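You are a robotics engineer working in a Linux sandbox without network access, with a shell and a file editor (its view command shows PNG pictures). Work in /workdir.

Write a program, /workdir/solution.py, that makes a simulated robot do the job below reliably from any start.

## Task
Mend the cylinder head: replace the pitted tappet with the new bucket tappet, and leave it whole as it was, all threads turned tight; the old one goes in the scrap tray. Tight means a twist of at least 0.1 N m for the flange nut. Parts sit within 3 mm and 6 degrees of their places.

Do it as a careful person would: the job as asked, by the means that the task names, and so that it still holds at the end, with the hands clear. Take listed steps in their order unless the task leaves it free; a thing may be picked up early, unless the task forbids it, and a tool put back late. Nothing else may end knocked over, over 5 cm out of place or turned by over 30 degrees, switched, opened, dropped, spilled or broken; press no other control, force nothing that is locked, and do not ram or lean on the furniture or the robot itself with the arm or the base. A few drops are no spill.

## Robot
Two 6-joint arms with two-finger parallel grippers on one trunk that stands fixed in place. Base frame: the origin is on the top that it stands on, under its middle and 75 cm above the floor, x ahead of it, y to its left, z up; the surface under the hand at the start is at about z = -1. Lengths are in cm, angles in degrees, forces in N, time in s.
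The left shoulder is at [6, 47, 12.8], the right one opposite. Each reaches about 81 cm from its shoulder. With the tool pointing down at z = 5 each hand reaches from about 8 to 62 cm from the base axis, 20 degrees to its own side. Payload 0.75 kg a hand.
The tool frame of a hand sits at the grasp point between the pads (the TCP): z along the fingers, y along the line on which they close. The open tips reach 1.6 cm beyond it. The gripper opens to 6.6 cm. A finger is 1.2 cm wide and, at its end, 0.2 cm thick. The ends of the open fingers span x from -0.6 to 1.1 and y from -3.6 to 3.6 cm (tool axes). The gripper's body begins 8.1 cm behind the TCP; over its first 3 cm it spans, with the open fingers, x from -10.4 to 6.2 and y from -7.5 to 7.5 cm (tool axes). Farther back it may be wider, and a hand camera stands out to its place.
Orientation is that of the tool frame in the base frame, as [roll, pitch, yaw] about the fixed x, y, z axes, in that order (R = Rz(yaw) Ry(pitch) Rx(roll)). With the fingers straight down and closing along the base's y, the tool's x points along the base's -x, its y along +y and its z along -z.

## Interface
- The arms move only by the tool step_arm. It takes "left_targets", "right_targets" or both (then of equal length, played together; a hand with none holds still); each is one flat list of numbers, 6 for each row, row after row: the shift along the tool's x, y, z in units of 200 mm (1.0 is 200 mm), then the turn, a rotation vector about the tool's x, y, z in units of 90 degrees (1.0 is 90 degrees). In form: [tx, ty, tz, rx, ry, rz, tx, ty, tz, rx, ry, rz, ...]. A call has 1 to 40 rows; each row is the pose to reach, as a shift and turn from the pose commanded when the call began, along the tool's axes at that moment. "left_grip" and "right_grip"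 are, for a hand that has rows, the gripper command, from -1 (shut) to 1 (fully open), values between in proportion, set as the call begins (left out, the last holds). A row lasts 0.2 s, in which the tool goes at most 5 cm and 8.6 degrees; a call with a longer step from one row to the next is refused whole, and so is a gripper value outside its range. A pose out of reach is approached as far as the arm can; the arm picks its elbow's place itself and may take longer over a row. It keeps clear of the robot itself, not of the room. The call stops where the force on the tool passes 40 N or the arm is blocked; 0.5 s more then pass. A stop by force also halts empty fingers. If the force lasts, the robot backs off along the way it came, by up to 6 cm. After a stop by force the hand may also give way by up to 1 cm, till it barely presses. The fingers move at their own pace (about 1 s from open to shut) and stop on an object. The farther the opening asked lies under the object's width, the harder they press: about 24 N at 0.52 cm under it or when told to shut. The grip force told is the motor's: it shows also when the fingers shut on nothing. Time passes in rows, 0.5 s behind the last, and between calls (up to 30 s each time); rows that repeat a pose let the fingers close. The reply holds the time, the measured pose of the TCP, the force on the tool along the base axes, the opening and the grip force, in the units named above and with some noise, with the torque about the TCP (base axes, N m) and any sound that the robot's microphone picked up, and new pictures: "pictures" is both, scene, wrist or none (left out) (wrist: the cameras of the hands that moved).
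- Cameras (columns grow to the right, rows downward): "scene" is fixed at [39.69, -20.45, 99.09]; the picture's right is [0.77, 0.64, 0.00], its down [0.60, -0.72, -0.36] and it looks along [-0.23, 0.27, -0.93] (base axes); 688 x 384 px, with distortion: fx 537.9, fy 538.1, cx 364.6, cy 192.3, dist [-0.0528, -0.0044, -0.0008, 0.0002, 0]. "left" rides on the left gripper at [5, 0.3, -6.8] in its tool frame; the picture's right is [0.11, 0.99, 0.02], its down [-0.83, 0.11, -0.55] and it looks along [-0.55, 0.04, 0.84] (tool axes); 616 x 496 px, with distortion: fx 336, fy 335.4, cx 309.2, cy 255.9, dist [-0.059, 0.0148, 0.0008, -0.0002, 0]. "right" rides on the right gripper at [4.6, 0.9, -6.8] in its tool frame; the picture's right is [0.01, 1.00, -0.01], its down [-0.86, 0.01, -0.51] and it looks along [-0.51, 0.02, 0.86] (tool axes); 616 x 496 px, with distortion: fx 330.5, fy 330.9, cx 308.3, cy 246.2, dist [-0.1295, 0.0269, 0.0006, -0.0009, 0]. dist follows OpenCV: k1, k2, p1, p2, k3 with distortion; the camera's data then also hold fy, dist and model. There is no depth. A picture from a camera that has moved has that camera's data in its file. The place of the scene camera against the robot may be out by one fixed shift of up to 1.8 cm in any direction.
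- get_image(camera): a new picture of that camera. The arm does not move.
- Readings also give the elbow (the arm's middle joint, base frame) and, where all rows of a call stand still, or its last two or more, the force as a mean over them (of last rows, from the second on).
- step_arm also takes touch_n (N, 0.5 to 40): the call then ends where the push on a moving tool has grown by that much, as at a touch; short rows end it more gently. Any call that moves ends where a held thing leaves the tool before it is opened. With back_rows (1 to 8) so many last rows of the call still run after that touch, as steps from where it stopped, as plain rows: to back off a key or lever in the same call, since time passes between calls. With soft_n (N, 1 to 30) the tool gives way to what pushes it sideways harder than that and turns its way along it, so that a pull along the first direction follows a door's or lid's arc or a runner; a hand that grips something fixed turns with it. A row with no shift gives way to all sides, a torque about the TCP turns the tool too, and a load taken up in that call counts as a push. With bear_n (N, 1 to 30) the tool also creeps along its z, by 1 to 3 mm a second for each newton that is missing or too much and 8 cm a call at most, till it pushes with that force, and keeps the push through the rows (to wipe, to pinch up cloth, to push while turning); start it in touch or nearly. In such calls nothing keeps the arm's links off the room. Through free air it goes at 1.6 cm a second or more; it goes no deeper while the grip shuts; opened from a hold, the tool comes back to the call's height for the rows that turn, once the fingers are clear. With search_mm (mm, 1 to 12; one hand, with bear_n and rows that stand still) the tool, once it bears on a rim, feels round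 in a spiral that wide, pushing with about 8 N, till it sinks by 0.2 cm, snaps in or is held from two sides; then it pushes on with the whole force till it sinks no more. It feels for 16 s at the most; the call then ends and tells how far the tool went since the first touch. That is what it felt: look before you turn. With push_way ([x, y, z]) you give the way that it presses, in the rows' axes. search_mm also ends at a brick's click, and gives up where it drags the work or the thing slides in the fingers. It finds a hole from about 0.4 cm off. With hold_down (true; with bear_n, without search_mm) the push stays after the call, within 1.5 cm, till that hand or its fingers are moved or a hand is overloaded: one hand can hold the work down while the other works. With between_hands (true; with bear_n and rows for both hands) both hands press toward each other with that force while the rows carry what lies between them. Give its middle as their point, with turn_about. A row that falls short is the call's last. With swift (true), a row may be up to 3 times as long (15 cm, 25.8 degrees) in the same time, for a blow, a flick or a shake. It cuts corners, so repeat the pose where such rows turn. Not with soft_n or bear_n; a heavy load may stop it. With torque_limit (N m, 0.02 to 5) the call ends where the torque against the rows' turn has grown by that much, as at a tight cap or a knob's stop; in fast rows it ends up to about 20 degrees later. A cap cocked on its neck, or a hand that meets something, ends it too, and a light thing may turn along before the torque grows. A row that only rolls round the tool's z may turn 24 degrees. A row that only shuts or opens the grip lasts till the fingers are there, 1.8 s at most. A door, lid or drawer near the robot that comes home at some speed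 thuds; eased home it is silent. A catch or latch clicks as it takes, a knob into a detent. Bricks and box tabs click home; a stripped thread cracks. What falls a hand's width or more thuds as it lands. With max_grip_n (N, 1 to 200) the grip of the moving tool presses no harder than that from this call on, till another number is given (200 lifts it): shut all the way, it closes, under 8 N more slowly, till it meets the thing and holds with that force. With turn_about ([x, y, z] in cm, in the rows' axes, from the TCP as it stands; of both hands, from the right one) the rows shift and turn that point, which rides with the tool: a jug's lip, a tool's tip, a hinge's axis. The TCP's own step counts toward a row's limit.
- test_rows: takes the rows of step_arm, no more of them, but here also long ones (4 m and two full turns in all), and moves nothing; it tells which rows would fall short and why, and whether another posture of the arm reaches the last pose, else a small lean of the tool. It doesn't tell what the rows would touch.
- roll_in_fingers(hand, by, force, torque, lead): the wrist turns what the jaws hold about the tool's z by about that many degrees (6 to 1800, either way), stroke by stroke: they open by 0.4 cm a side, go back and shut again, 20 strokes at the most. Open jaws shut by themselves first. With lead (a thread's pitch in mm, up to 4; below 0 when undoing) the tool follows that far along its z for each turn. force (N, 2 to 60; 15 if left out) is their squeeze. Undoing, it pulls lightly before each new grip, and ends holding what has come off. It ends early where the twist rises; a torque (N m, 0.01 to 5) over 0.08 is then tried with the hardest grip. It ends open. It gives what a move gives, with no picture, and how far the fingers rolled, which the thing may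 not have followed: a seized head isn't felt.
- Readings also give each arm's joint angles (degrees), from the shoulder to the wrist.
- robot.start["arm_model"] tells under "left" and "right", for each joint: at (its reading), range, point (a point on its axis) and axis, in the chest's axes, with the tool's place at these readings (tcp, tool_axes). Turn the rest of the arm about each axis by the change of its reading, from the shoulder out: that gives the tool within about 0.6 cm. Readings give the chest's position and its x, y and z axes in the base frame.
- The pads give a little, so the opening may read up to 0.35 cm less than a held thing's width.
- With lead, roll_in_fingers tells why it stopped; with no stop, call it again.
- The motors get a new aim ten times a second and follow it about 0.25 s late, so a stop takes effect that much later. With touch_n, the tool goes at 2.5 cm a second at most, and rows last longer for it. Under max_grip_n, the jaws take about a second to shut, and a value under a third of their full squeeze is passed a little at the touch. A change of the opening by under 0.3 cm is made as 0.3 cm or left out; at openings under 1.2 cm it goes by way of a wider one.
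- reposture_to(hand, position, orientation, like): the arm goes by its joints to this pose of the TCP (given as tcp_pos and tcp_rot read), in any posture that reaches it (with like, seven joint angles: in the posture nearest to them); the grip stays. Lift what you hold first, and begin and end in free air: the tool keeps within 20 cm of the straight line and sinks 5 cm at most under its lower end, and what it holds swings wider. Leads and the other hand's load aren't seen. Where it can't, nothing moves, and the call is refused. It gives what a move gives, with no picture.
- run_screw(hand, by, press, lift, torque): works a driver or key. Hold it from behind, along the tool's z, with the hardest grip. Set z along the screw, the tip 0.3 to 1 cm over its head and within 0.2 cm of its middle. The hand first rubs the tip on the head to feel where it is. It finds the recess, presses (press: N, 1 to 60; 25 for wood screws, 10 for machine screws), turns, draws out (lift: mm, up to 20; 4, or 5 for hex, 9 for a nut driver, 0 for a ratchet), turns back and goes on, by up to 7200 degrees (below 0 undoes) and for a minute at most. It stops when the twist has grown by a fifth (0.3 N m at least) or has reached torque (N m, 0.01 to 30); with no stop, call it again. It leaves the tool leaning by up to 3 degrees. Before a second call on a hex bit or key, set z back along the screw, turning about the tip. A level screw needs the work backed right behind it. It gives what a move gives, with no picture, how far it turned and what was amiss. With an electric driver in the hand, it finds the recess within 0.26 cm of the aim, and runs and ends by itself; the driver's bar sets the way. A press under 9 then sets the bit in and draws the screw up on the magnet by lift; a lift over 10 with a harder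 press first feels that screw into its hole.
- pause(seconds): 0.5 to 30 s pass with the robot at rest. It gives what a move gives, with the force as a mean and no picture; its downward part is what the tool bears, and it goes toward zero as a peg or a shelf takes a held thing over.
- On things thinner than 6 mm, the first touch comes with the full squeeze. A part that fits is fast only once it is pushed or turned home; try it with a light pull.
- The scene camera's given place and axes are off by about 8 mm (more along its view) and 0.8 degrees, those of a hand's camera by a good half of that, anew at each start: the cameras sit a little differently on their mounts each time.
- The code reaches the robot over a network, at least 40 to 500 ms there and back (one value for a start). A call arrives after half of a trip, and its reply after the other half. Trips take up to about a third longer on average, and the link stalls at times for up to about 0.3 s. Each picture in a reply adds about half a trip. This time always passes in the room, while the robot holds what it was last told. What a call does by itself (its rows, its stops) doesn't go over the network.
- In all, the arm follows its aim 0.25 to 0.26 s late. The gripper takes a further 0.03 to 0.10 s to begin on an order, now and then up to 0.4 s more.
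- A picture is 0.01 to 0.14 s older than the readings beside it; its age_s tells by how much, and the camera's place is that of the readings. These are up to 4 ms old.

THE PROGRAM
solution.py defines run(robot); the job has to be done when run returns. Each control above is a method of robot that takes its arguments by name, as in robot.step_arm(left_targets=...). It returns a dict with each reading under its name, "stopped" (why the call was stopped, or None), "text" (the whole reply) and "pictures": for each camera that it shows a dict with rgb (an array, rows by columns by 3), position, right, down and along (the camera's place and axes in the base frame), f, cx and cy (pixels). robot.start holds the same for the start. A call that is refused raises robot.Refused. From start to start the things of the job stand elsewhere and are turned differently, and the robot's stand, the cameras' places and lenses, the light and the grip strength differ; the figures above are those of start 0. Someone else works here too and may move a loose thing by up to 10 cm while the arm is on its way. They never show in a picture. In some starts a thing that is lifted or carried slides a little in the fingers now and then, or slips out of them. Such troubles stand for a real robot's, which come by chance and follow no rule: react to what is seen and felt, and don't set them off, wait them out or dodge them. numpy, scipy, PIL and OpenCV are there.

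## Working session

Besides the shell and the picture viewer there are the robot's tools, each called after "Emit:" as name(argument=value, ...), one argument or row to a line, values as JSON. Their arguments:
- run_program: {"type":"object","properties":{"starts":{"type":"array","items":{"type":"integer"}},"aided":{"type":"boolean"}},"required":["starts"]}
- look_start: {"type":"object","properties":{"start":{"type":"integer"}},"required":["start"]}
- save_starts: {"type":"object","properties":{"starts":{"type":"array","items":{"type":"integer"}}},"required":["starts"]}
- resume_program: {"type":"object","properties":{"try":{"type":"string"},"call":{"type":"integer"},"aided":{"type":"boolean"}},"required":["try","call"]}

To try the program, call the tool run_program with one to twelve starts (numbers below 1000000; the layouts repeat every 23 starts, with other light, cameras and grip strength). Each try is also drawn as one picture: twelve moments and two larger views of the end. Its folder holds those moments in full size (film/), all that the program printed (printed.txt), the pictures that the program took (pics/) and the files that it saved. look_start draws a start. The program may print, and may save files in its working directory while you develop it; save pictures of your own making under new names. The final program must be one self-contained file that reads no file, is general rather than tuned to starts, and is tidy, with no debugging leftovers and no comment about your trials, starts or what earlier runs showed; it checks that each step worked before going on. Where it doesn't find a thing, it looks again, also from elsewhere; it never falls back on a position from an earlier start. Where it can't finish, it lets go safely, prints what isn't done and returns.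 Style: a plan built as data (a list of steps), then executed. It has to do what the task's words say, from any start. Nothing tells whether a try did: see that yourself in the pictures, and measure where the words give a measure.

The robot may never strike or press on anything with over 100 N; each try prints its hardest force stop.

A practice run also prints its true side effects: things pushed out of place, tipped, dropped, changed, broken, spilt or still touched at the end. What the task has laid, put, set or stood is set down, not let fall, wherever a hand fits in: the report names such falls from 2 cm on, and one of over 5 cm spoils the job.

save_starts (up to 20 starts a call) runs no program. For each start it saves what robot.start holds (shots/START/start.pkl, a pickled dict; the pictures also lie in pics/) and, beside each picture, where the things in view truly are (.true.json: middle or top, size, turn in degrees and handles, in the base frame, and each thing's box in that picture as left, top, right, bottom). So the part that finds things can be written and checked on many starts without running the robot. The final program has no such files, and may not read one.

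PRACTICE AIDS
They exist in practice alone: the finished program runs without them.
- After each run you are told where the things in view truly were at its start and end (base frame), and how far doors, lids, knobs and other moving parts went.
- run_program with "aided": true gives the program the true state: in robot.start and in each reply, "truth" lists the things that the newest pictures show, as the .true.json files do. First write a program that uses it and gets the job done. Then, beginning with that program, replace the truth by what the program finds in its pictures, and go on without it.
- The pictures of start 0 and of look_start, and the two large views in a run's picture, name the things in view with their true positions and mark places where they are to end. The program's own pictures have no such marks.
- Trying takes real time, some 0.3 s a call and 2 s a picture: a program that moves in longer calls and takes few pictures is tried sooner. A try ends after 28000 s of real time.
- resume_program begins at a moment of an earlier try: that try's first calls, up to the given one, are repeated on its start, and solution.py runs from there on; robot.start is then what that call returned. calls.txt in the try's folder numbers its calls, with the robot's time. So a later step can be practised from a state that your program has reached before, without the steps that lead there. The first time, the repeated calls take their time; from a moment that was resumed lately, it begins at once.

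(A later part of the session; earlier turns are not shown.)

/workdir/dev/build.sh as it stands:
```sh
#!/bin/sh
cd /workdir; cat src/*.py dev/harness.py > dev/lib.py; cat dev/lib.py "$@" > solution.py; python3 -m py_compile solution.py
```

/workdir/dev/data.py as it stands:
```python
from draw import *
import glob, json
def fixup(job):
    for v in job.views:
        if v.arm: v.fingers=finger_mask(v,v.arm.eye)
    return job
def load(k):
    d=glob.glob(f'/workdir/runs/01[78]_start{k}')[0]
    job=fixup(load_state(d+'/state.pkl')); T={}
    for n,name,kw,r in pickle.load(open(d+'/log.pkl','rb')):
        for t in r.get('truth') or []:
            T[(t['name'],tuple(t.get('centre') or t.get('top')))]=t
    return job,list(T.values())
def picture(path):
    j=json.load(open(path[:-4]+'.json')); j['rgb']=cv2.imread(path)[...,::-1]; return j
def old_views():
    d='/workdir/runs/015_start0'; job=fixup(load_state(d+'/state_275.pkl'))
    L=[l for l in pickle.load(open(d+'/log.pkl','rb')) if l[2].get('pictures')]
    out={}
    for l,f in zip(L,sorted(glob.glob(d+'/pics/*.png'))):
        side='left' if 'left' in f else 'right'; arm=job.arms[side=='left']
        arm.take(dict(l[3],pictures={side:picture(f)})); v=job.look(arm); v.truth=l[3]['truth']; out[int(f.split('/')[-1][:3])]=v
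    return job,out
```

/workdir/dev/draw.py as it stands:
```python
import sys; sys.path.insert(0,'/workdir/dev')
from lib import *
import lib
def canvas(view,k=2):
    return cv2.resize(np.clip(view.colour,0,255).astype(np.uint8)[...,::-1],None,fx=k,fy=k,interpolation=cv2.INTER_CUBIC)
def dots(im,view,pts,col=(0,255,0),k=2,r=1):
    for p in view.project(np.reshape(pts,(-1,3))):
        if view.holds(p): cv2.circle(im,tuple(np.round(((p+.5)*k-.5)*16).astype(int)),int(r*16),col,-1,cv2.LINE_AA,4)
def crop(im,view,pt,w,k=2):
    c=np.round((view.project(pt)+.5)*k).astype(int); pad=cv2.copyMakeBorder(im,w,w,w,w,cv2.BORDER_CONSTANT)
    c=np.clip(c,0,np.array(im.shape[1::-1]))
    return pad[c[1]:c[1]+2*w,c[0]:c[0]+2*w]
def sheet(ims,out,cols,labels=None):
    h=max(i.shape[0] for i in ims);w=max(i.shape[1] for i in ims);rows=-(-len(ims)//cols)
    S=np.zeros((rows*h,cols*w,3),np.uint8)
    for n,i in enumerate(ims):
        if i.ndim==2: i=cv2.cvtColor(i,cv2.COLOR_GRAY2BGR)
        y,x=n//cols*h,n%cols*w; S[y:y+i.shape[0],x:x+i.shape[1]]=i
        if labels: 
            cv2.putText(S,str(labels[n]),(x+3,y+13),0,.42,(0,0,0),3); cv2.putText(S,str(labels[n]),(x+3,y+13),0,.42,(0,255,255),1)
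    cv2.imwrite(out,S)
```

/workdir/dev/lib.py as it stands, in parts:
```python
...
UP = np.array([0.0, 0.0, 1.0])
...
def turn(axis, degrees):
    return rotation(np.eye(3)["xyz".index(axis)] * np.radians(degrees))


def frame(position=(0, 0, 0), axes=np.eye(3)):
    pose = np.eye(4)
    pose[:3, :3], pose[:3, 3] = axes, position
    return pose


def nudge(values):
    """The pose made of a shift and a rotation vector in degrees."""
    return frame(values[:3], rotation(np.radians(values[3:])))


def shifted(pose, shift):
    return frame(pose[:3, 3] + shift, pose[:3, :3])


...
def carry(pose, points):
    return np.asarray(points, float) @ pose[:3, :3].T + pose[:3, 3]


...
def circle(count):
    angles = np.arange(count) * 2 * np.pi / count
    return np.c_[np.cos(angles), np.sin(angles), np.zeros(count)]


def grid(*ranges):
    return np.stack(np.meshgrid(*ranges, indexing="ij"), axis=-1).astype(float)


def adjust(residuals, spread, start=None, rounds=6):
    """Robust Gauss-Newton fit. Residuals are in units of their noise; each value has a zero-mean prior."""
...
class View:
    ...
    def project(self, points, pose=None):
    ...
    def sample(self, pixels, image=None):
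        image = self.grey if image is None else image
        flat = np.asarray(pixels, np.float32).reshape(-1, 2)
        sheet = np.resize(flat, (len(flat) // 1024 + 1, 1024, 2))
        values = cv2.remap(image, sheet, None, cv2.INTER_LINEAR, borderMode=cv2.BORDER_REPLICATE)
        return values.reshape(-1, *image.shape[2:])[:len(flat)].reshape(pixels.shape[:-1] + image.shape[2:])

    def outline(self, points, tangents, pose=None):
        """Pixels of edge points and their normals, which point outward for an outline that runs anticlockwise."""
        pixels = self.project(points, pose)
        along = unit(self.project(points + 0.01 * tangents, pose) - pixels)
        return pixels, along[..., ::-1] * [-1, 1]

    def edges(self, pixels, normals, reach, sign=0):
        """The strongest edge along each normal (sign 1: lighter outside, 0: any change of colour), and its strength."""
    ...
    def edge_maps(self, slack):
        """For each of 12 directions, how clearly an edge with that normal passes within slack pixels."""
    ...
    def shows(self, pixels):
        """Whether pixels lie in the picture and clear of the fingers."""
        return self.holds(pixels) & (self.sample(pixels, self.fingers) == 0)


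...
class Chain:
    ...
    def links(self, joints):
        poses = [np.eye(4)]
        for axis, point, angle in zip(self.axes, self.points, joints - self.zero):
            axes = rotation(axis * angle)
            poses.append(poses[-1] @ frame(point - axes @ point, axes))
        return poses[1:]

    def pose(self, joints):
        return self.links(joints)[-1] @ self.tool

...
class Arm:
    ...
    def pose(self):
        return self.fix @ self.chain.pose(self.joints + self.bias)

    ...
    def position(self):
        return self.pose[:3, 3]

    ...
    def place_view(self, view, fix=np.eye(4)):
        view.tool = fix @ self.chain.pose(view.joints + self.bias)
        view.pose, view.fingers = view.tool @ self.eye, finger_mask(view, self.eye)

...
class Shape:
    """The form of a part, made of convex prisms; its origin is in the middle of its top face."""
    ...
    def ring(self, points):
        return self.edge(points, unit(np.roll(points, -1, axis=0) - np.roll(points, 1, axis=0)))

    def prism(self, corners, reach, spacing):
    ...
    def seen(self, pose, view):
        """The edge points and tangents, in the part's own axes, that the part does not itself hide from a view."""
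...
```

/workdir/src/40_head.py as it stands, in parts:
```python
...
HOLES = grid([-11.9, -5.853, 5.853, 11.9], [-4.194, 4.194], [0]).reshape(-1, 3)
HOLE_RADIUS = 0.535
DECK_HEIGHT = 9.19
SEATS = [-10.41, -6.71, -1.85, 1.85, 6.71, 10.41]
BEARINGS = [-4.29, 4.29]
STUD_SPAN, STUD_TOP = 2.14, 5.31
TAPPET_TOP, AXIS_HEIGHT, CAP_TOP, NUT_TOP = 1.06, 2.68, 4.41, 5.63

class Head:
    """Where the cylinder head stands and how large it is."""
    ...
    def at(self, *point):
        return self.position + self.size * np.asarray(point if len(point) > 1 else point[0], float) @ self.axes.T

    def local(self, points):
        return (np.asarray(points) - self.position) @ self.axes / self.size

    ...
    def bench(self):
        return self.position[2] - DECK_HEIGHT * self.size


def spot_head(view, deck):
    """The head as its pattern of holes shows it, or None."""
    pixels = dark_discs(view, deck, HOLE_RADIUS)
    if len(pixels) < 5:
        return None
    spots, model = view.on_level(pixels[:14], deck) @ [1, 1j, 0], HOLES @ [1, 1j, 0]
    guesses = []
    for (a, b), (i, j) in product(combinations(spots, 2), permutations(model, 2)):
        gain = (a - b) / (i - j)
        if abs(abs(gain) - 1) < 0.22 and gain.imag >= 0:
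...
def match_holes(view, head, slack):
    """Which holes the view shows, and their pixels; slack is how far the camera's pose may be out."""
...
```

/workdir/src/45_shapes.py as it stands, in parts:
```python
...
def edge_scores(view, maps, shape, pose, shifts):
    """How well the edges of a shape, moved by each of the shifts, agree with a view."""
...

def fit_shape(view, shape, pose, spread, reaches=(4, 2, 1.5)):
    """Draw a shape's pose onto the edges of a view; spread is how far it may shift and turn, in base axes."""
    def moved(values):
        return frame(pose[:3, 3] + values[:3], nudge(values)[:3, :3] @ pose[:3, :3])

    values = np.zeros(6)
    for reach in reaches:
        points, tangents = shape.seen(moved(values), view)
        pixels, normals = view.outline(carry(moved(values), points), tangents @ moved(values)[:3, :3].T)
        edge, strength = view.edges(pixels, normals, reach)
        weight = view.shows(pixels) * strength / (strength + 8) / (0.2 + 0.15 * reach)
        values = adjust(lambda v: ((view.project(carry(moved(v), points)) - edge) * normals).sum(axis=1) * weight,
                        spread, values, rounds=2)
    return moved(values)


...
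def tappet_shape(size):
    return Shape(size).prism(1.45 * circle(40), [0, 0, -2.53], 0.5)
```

View /workdir/view/a.png

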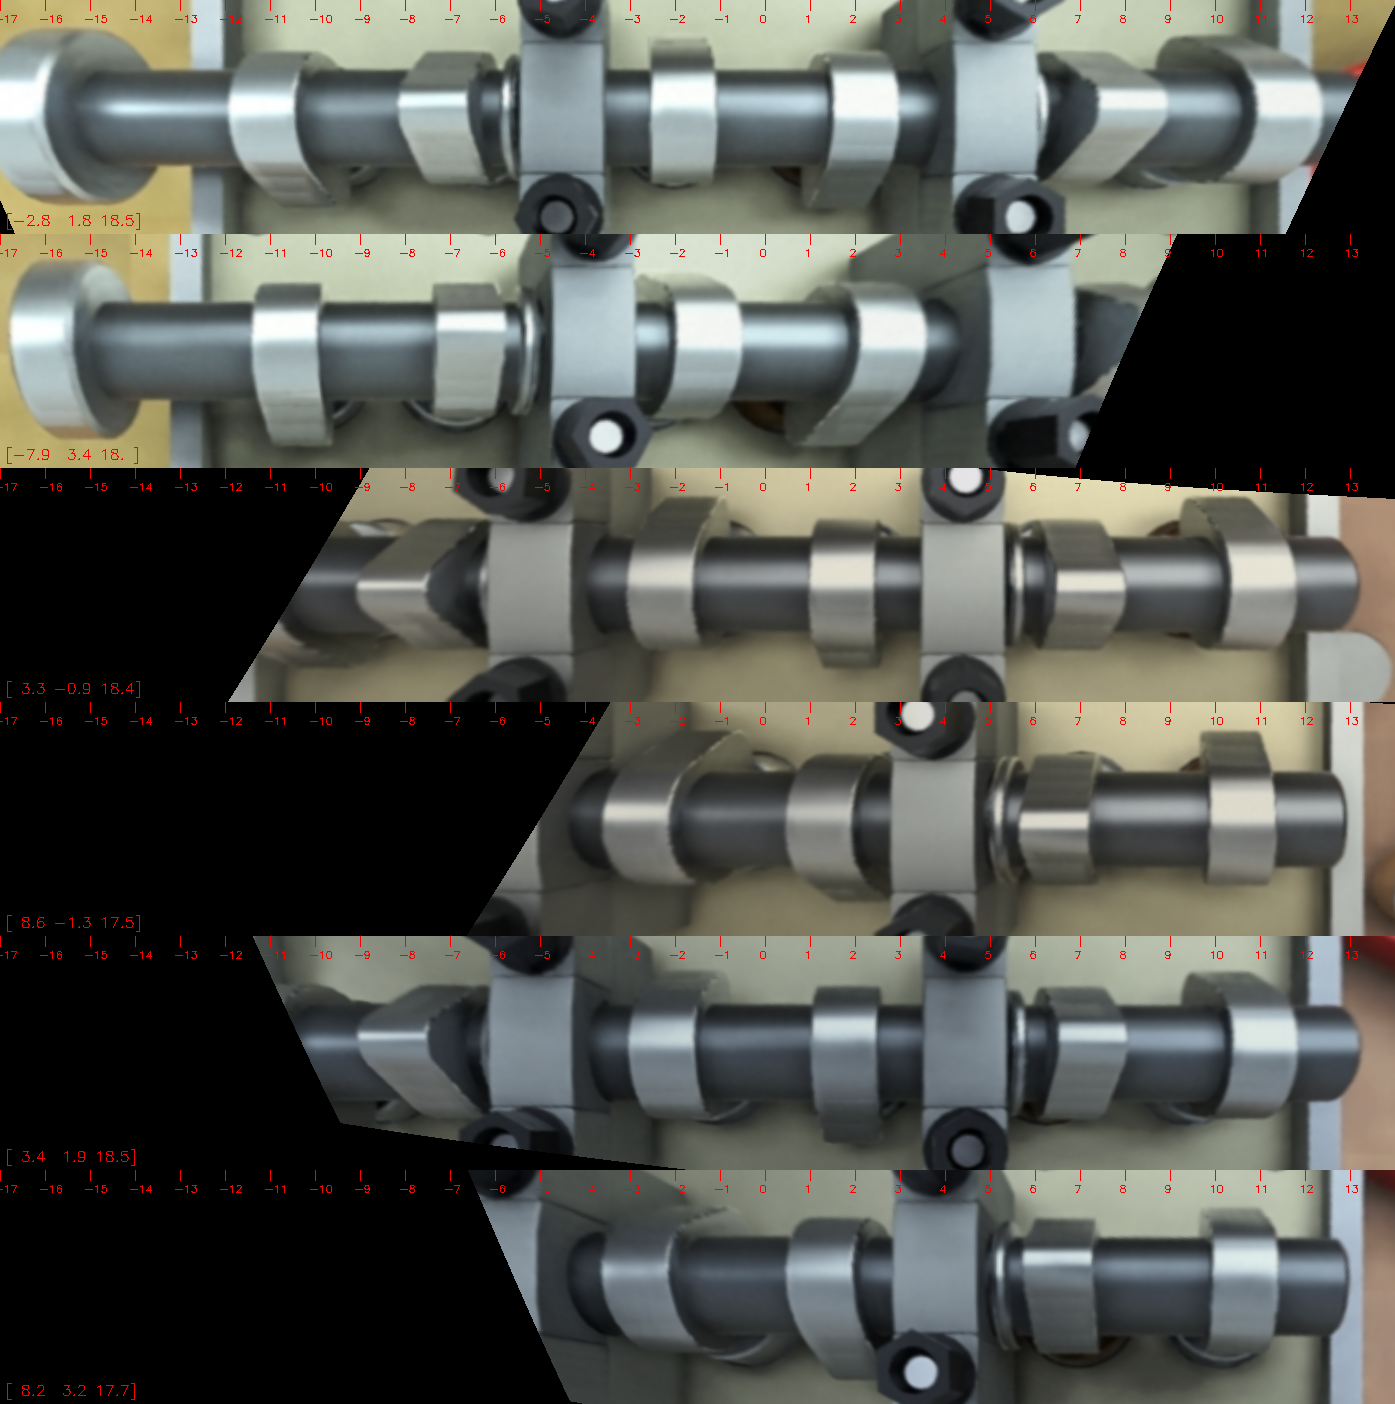

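```bash
cd /workdir && cat > /tmp/a.py <<'E'
import sys; sys.path.insert(0,'/workdir/dev')
from data import *
names='r base nose noser ang hw cx0 cx1 cr f0 f1 fr end x1 x2 x3'.split()
def shaft(d):
    r,base,nose,nr,ang,hw,cx0,cx1,cr,f0,f1,fr,end,x1,x2,x3=d
    sh=Shape(s); ring=circle(32)[:,::-1]; ex=np.array([1.,0,0])
    fine=circle(360)[:,::-1]
    sh.prism(r*ring+f1*ex,(end-f1)*ex,.25)
    sh.prism(fr*ring+f0*ex,(f1-f0)*ex,.5)
    for q in(-1,1): sh.prism(cr*ring+q*cx0*ex,q*(cx1-cx0)*ex,.5)
    for x,a in zip((-x3,-x2,-x1,x1,x2,x3),(1,0,-1,1,0,-1)):
        sup=np.maximum(base,nr+(nose-nr)*fine@[0,np.sin(a*ang),np.cos(a*ang)])
        rad=1/((ring@fine.T)/sup).max(1)
        sh.prism(rad[:,None]*ring+(x-hw)*ex,2*hw*ex,.3)
    n=len(sh.points)
    for b in BEARINGS: sh.prism(np.array([[1,1,0],[-1,1,0],[-1,-1,0],[1,-1,0]])*[.85,3,0]+[b,0,1.8],[0,0,-4.5],1)
    sh.points,sh.tangents,sh.faces=sh.points[:n],sh.tangents[:n],sh.faces[:n]
    return sh
def pnp(v):
    v.arm.place_view(v); seen,px=match_holes(v,h,.8)
    if len(seen)<2: return 0
    P=h.at(HOLES[seen]); x=adjust(lambda x:(v.project(P,v.tool@nudge(x)@v.arm.eye)-px).ravel()/.15,[.2]*3+[.5]*3); v.pose=v.tool@nudge(x)@v.arm.eye; return len(seen)
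def run(make,d0,views,c):
    d0=np.array(d0); sh=make(d0); p0=frame(h.at(c),h.axes); val=np.zeros(6+len(d0))
    def P(x): return p0@nudge(x[:6])
    DD=np.array([(make(d0+1e-5*e).points-sh.points)/1e-5 for e in np.eye(len(d0))])
    I=[[np.nonzero((sh.points==q).all(1))[0][0] for q in sh.seen(p0,v)[0]] for v in views]
    def W(x): return carry(P(x),sh.points+np.tensordot(x[6:],DD,1))
    for reach in (3,2,1.5):
        O=[]
        for v,i in zip(views,I):
            px,nm=v.outline(W(val)[i],sh.tangents[i]@p0[:3,:3].T); e,st=v.edges(px,nm,reach); O.append((v,i,e,nm,v.shows(px)*st/(st+15)/.4))
        def res(x):
            w_=W(x); return np.concatenate([((v.project(w_[i])-e)*nm).sum(1)*w for v,i,e,nm,w in O])
        val=adjust(res,[.001,1,1,3,1,1]+[.1]*len(d0),val,2)
    im=canvas(views[0],2); dots(im,views[0],W(val)[I[0]]); ims.append(crop(im,views[0],p0[:3,3],600)[440:760])
    return np.r_[val[:6],d0+val[6:]]
np.set_printoptions(precision=3)
d=[1.0,1.42,2.2,.5,1.9,.65,5.25,5.5,1.3,-15.7,-14.5,2.,12.7,1.85,6.71,10.41]
J=[load(k)[0] for k in (0,1,4,8,13)]
for it in range(3):
    R=[];ims=[]
    for job,k in zip(J,(0,1,4,8,13)):
        h=job.head; s=h.size
        if k in(1,4): h=Head(h.position,h.yaw-180,s)
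        vs=[v for v in job.views if v.pose[2,3]<31 and pnp(v)>=4]
        R.append(run(shaft,d,vs,[0,0,AXIS_HEIGHT]))
    d=np.median(R,0)[6:]; print(np.median(R,0)[:6],dict(zip(names,d.round(3))))
print(np.std(R,0)); print(np.array(R)[:,3])
sheet(ims[:2],'/workdir/view/a.png',1)
E
cd /tmp && python3 a.py
```

```text
[ 0.001  0.001 -0.099 -0.477  0.005 -0.006] {'r': 1.057, 'base': 1.441, 'nose': 2.154, 'noser': 0.622, 'ang': 2.005, 'hw': 0.663, 'cx0': 5.273, 'cx1': 5.566, 'cr': 1.357, 'f0': -15.767, 'f1': -14.527, 'fr': 1.861, 'end': 12.613, 'x1': 1.853, 'x2': 6.736, 'x3': 10.433}
[ 0.001  0.    -0.103  0.081 -0.002 -0.011] {'r': 1.058, 'base': 1.441, 'nose': 2.189, 'noser': 0.617, 'ang': 2.07, 'hw': 0.663, 'cx0': 5.281, 'cx1': 5.564, 'cr': 1.375, 'f0': -15.771, 'f1': -14.522, 'fr': 1.859, 'end': 12.601, 'x1': 1.854, 'x2': 6.735, 'x3': 10.433}
[ 0.001 -0.001 -0.105 -0.105 -0.003 -0.016] {'r': 1.058, 'base': 1.443, 'nose': 2.202, 'noser': 0.606, 'ang': 2.079, 'hw': 0.663, 'cx0': 5.281, 'cx1': 5.564, 'cr': 1.379, 'f0': -15.771, 'f1': -14.522, 'fr': 1.864, 'end': 12.6, 'x1': 1.854, 'x2': 6.733, 'x3': 10.435}
[0.001 0.002 0.005 0.277 0.029 0.014 0.007 0.006 0.012 0.009 0.006 0.002 0.09  0.006 0.008 0.019 0.018 0.019 0.018 0.002 0.004 0.006]
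[-0.105  0.433  0.262 -0.261 -0.222]
```

View /workdir/view/a.png

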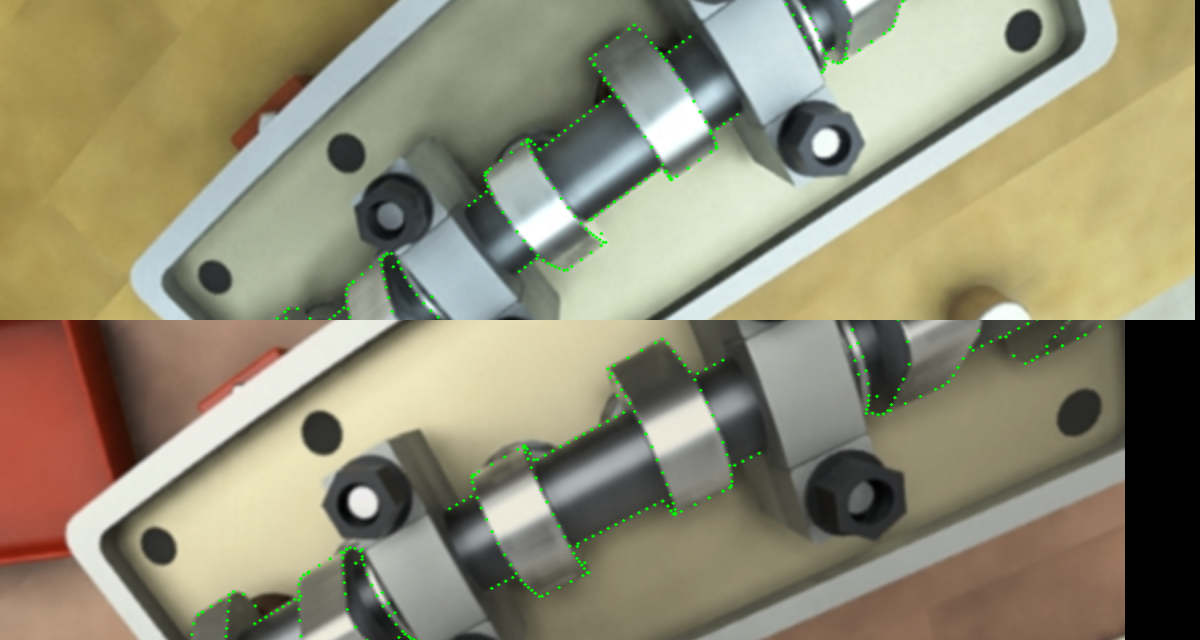

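```bash
cd /workdir
cat > /tmp/a.py <<'E'
import sys; sys.path.insert(0,'/workdir/dev')
from data import *
job,T=load(0)
for a in job.arms:
    c=a.chain; L=c.links(np.zeros(6))
    print(a.side,np.degrees(c.limits).tolist()); print(np.array([np.r_[carry(l,p),l[:3,:3]@x] for l,p,x in zip(L,c.points,c.axes)])); print(c.pose(np.zeros(6)))
    print(np.degrees(a.joints),a.position,a.yaw,np.degrees(a.bias))
print(job.arms[0].reply['text'])
E
cd /tmp && python3 a.py; cat /workdir/dev/exp5.py
```

```text
right [[-175.0, 175.0], [-104.0, 70.0], [2.0, 178.0], [-175.0, 175.0], [-105.00000000000001, 126.0], [-175.0, 175.0]]
[[  5.98 -47.01   7.98   0.     0.     1.  ]
 [  5.98 -47.01  12.78  -0.     1.     0.  ]
 [ 11.93 -47.01  42.79  -0.     1.    -0.  ]
 [ 11.93 -47.01  62.79  -0.    -0.     1.  ]
 [ 11.93 -47.01  72.79  -0.     1.    -0.  ]
 [ 11.94 -47.    83.26  -0.     0.     1.  ]]
[[  1.    -0.    -0.    11.92]
 [  0.     1.     0.   -47.  ]
 [  0.    -0.     1.    92.76]
 [  0.     0.     0.     1.  ]]
[ 30.54 -26.64 105.97  -0.03  99.56  33.79] [ 24.36 -36.18  27.72] -1.3490779000189264 [-1.25 -0.27  0.46  1.36  0.66 -2.96]
left [[-175.0, 175.0], [-104.0, 70.0], [2.0, 178.0], [-175.0, 175.0], [-105.00000000000001, 126.0], [-175.0, 175.0]]
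[[ 5.98 46.99  7.98  0.    0.   -1.  ]
 [ 5.98 46.99 12.78  0.    1.   -0.  ]
 [11.93 46.99 42.79  0.    1.   -0.  ]
 [11.94 46.99 62.79  0.   -0.   -1.  ]
 [11.93 46.99 72.79 -0.    1.   -0.  ]
 [11.93 46.99 83.26  0.   -0.   -1.  ]]
[[ 1.    0.   -0.   11.92]
 [-0.    1.    0.   47.  ]
 [ 0.   -0.    1.   92.76]
 [ 0.    0.    0.    1.  ]]
[ 28.63 -28.98 107.15   6.51 101.7   30.46] [23.73 36.08 28.08] 0.29773416518770546 [ 2.32  1.02 -0.69 -5.81 -0.88  0.88]
clock: 39.5
left_tcp_pos: [23.77, 36.32, 27.97]
left_tcp_rot: [-179.2, 0.2, -180.0]
left_contact_force: [7.6, -6.4, 5.7]
left_torque: [0.01, -0.21, 0.07]
left_opening: 6.6
left_grasp_force: 0.2
left_joint angles: [30.4, -28.1, 0.0, 106.8, 0.6, 100.8, 30.5]
left_elbow: [-1.7, 51.51, 42.09]
right_tcp_pos: [24.72, -35.97, 27.86]
right_tcp_rot: [179.4, 1.0, 176.7]
right_contact_force: [2.0, 2.3, -8.7]
right_torque: [0.13, -0.39, -0.04]
right_opening: 6.6
right_grasp_force: 0.1
right_joint angles: [30.6, -26.7, 0.0, 106.0, 0.0, 99.5, 33.8]
right_elbow: [-1.01, -51.11, 42.3]
right joints allow a turn about the tool's z of: [140.0, -200.0]
chest position: [-0.02, -0.01, 12.78]
chest axes: [[1.0, 0.0, 0.0], [0.0, 1.0, 0.0], [0.0, 0.0, 1.0]]
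def run(robot):
    robot=Counting(robot); job=load_state('/workdir/runs/009_start0/state_41.pkl',robot)
    h=job.head; arm=job.arms[0]
    top=h.at(-4.28,STUD_SPAN,5.66)
    def rep(tag):
        p=arm.pose
        trace(tag,p[:3,3]-top,'yaw',bearing(-p[:3,0]),'open',arm.opening,'F',arm.reading('contact_force'),'T',arm.reading('torque'),truth(arm.reply,'flange nut',top),arm.reply['stopped'],arm.reply['clock'])
    try:
        arm.spin(-90,grip=2.6); rep('start')
        for k in range(12):
            arm.spin(180,0.05,grip=0)
            arm.spin(-180,grip=2.4)
        arm.spin(90,grip=0,look=True); rep('held'); job.look(arm)
        g=arm.pose
        arm.move(shifted(g,3*UP),pace=.5,look=True); rep('lifted'); job.look(arm)
        arm.move(shifted(g,[0,-8,5]),look=True); rep('aside')
        save_state(job)
        arm.move(shifted(g,1.0*UP),look=True); job.look(arm); rep('above')
        arm.settle(shifted(g,.5*UP)); job.look(arm); rep('settled')
        save_state(job)
        arm.move(shifted(g,-.1*UP),pace=.15,look=True); rep('on')
        arm.spin(-90,-.03,look=True); rep('first')
        for k in range(14):
            arm.spin(180,grip=2.4,look=True); rep('back')
            r=arm.spin(-180,-0.055,grip=0,look=True,torque_limit=0.15,pace=15); rep('turned')
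            if r['stopped']: break
        save_state(job)
    finally: dump_log()
```

```bash
cd /workdir && python3 - <<'E'
p='src/40_head.py'; s=open(p).read()
s=s.replace("SEATS = [-10.41, -6.71, -1.85, 1.85, 6.71, 10.41]","SEATS = [-10.435, -6.733, -1.854, 1.854, 6.733, 10.435]").replace("1.06, 2.68, 4.41, 5.63","1.06, 2.575, 4.41, 5.63")
s=s.replace("DECK_HEIGHT = 9.19\n","DECK_HEIGHT = 9.19\nRIM = np.array([13.88, 6.05, 0.82])\n")
s=s.replace('''        return self.position[2] - DECK_HEIGHT * self.size
''','''        return self.position[2] - DECK_HEIGHT * self.size

    def covers(self, points, margin=0.0):
        return (np.abs(self.local(points))[..., :2] < RIM[:2] + margin).all(axis=-1)

    def hides(self, points, view):
        """Whether the head's body stands between points and a camera."""
        start = self.local(points)
        way = self.local(view.pose[:3, 3]) - start + 1e-9
        parts = np.sort([([*-RIM[:2], -DECK_HEIGHT - 1] - start) / way, ([*RIM[:2], -0.1] - start) / way], axis=0)
        return np.maximum(parts[0].max(axis=-1), 0) < parts[1].min(axis=-1)
''')
open(p,'w').write(s)
p='src/45_shapes.py'; s=open(p).read()
s=s.replace('''def fit_shape(''','''def search(views, shape, poses, spots, allowed, tolerance=0.0):
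    """Likely poses of a part, best first: it lies in one of the poses, moved to one of a grid of spots."""
    step = norm(spots[1, 0] - spots[0, 0])
    flat = spots.reshape(-1, 3)
    tiles = np.unique(np.floor((flat - flat[0]) / 5) @ [1000, 1, 0], return_inverse=True)[1]
    total, best, kinds = np.zeros(spots.shape[:2]), np.zeros(len(flat)), np.zeros(len(flat), int)
    for view in views:
        maps = view.edge_maps(2)
        pixels = view.project(flat + poses[0][:3, 3])
        shown = view.shows(pixels) & allowed(flat + poses[0][:3, 3], view)
        busy = shown & (view.sample(pixels, cv2.blur(maps.max(axis=0) ** 2, (81, 81))) > 0.04)
        scores = np.zeros((len(poses), len(flat)))
        for tile in np.unique(tiles[busy]):
            index = np.nonzero(busy & (tiles == tile))[0]
            middle = flat[index].mean(axis=0)
            scores[:, index] = [edge_scores(view, maps, shape, shifted(pose, middle), flat[index] - middle)
                                for pose in poses]
        kinds, best = np.where(scores.max(axis=0) > best, scores.argmax(axis=0), kinds), np.maximum(best, scores.max(0))
        near = ndimage.maximum_filter(scores.max(axis=0).reshape(total.shape), 2 * round(tolerance / step) + 1)
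        total += shown.reshape(total.shape) * np.maximum(near - 0.55, -0.15)
    peaks = (total == ndimage.maximum_filter(total, round(1.5 / step))) & (total > 0)
    labels, count = ndimage.label(peaks)
    places = ndimage.maximum_position(best, labels.ravel(), range(1, count + 1)) if count else []
    found = [(total.flat[place[0]], shifted(poses[kinds[place]], flat[place])) for place in places]
    return sorted(found, key=lambda item: -item[0])


def fit_shape(''')
s+='''def shaft_shape(size):
    """The camshaft with its origin on the axis between the bearings and its flange toward -x."""
    ring, fine, along = circle(24)[:, ::-1], circle(360)[:, ::-1], np.array([1.0, 0, 0])
    shape = Shape(size)
    for radius, start, end in ((1.06, -14.52, 12.6), (1.86, -15.77, -14.52), (1.38, -5.56, -5.28), (1.38, 5.28, 5.56)):
        shape.prism(radius * ring + start * along, (end - start) * along, 0.3)
    for seat, angle in zip(SEATS, (-120, 0, 120) * 2):
        support = np.maximum(1.44, 0.6 + 1.6 * fine @ turn("x", angle) @ UP)
        lobe = ring / (ring @ fine.T / support).max(axis=1, keepdims=True)
        shape.prism(lobe + (seat - 0.663) * along, 1.326 * along, 0.4)
    return shape


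'''
open(p,'w').write(s)
E
dev/build.sh; cat > /tmp/a.py <<'E'
import sys; sys.path.insert(0,'/workdir/dev')
from data import *
for k in map(int,sys.argv[1:]):
    job,T=load(k); h=job.head; s=h.size; t0=time.time()
    new=[t for t in T if t['name']=='bucket tappet' and t['centre'][2]<4][0]['centre']
    G=grid(np.arange(-20,50,.3),np.arange(-48,48,.3),[h.bench])[:,:,0]
    F=search(job.views,tappet_shape(s),[frame([0,0,2.53*s])],G,lambda p,v:~h.hides(p,v),.6)
    print(k,round(time.time()-t0,1),new,[(round(a,2),(p[:2,3]-new[:2]).round(1).tolist()) for a,p in F[:3]],flush=True)
E
cd /tmp && (OMP_NUM_THREADS=1 python3 a.py $(seq 0 11) > o1 & OMP_NUM_THREADS=1 python3 a.py $(seq 12 22) > o2; wait; cat o1 o2)
```

```text
0 5.7 [29.9, 6.3, 0.3] [(3.47, [-0.1, -0.0]), (0.1, [-46.9, -10.2]), (0.08, [-10.6, -1.5])]
1 5.0 [16.8, -25.3, 1.2] [(1.38, [-0.5, 0.4]), (1.23, [-0.5, -0.5]), (0.61, [20.2, 34.3])]
2 4.6 [1.6, -30.1, 0.6] [(1.05, [0.9, -0.2]), (0.82, [41.7, 32.8]), (0.82, [41.7, 31.9])]
3 4.7 [-8.1, -35.3, 0.3] [(0.29, [-0.5, -0.1]), (0.1, [14.5, 18.8]), (0.02, [28.3, 16.4])]
4 4.9 [2.1, -27.5, 1.2] [(1.15, [0.1, -0.1]), (0.06, [38.2, 24.5]), (0.01, [21.7, 32.3])]
5 5.3 [5.4, -27.7, 0.8] [(2.3, [0.1, 0.4]), (0.71, [27.1, 34.0]), (0.14, [37.0, 28.3])]
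6 5.2 [27.7, -17.2, 0.4] [(3.23, [0.3, -0.2]), (0.59, [9.9, 29.8]), (0.03, [-17.4, 1.3])]
7 5.0 [27.9, -1.0, 0.8] [(3.68, [0.1, -0.5]), (0.11, [-7.1, -8.3]), (0.08, [-43.7, -2.0])]
8 4.9 [24.2, -2.1, 1.1] [(0.31, [-0.4, 0.3]), (0.02, [-40.9, 0.6]), (0.02, [-39.1, 0.6])]
9 4.7 [6.4, -29.6, 0.9] [(2.93, [-0.6, -0.4]), (0.25, [24.9, 43.4]), (0.03, [3.0, 14.6])]
10 4.2 [5.8, -20.1, 0.8] [(1.24, [0.6, 0.3]), (0.11, [32.1, 19.8]), (0.09, [15.9, 24.9])]
11 4.3 [26.8, 17.8, 0.8] [(1.46, [0.0, 0.2]), (0.03, [-4.8, -13.0]), (0.02, [-5.1, -14.5])]
12 5.3 [24.2, 0.3, 1.0] [(1.63, [0.2, -0.6]), (0.07, [-6.1, 9.9]), (0.05, [-35.2, -10.2])]
13 5.0 [27.8, -0.8, 0.3] [(5.55, [-0.1, 0.2]), (0.08, [-33.7, -31.3]), (0.08, [-6.1, -9.1])]
14 4.9 [4.4, -26.4, 1.2] [(2.67, [-0.1, -0.3]), (0.25, [29.0, 19.8]), (0.13, [22.1, 33.6])]
15 4.9 [28.6, 1.5, 0.4] [(1.52, [0.3, -0.0]), (0.02, [-46.2, 8.7])]
16 5.4 [4.7, -29.6, 0.3] [(2.35, [0.2, -0.1]), (0.35, [26.6, 19.4]), (0.32, [28.4, 25.7])]
17 4.6 [16.0, 29.7, 0.9] [(2.42, [0.0, -0.3]), (0.03, [-33.0, -10.5]), (0.02, [-27.6, -42.9])]
18 4.6 [31.3, 18.1, 0.7] [(3.79, [0.0, 0.5]), (0.07, [-51.0, -1.0]), (0.03, [-9.0, -10.0])]
19 4.5 [3.4, -13.2, 0.6] [(2.12, [0.6, 0.3]), (0.74, [37.8, 12.3]), (0.01, [18.6, 19.5])]
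20 4.6 [8.7, -32.9, 0.4] [(2.49, [0.1, -0.1]), (0.85, [34.3, 33.5]), (0.02, [13.3, 37.7])]
21 4.5 [5.4, -24.3, 0.5] [(1.69, [0.1, 0.3]), (0.11, [1.3, 33.3]), (0.1, [2.5, 14.7])]
22 5.0 [0.1, -23.9, 0.4] [(2.0, [-0.3, 0.2]), (0.14, [5.7, 7.1]), (0.05, [18.0, 5.9])]
```

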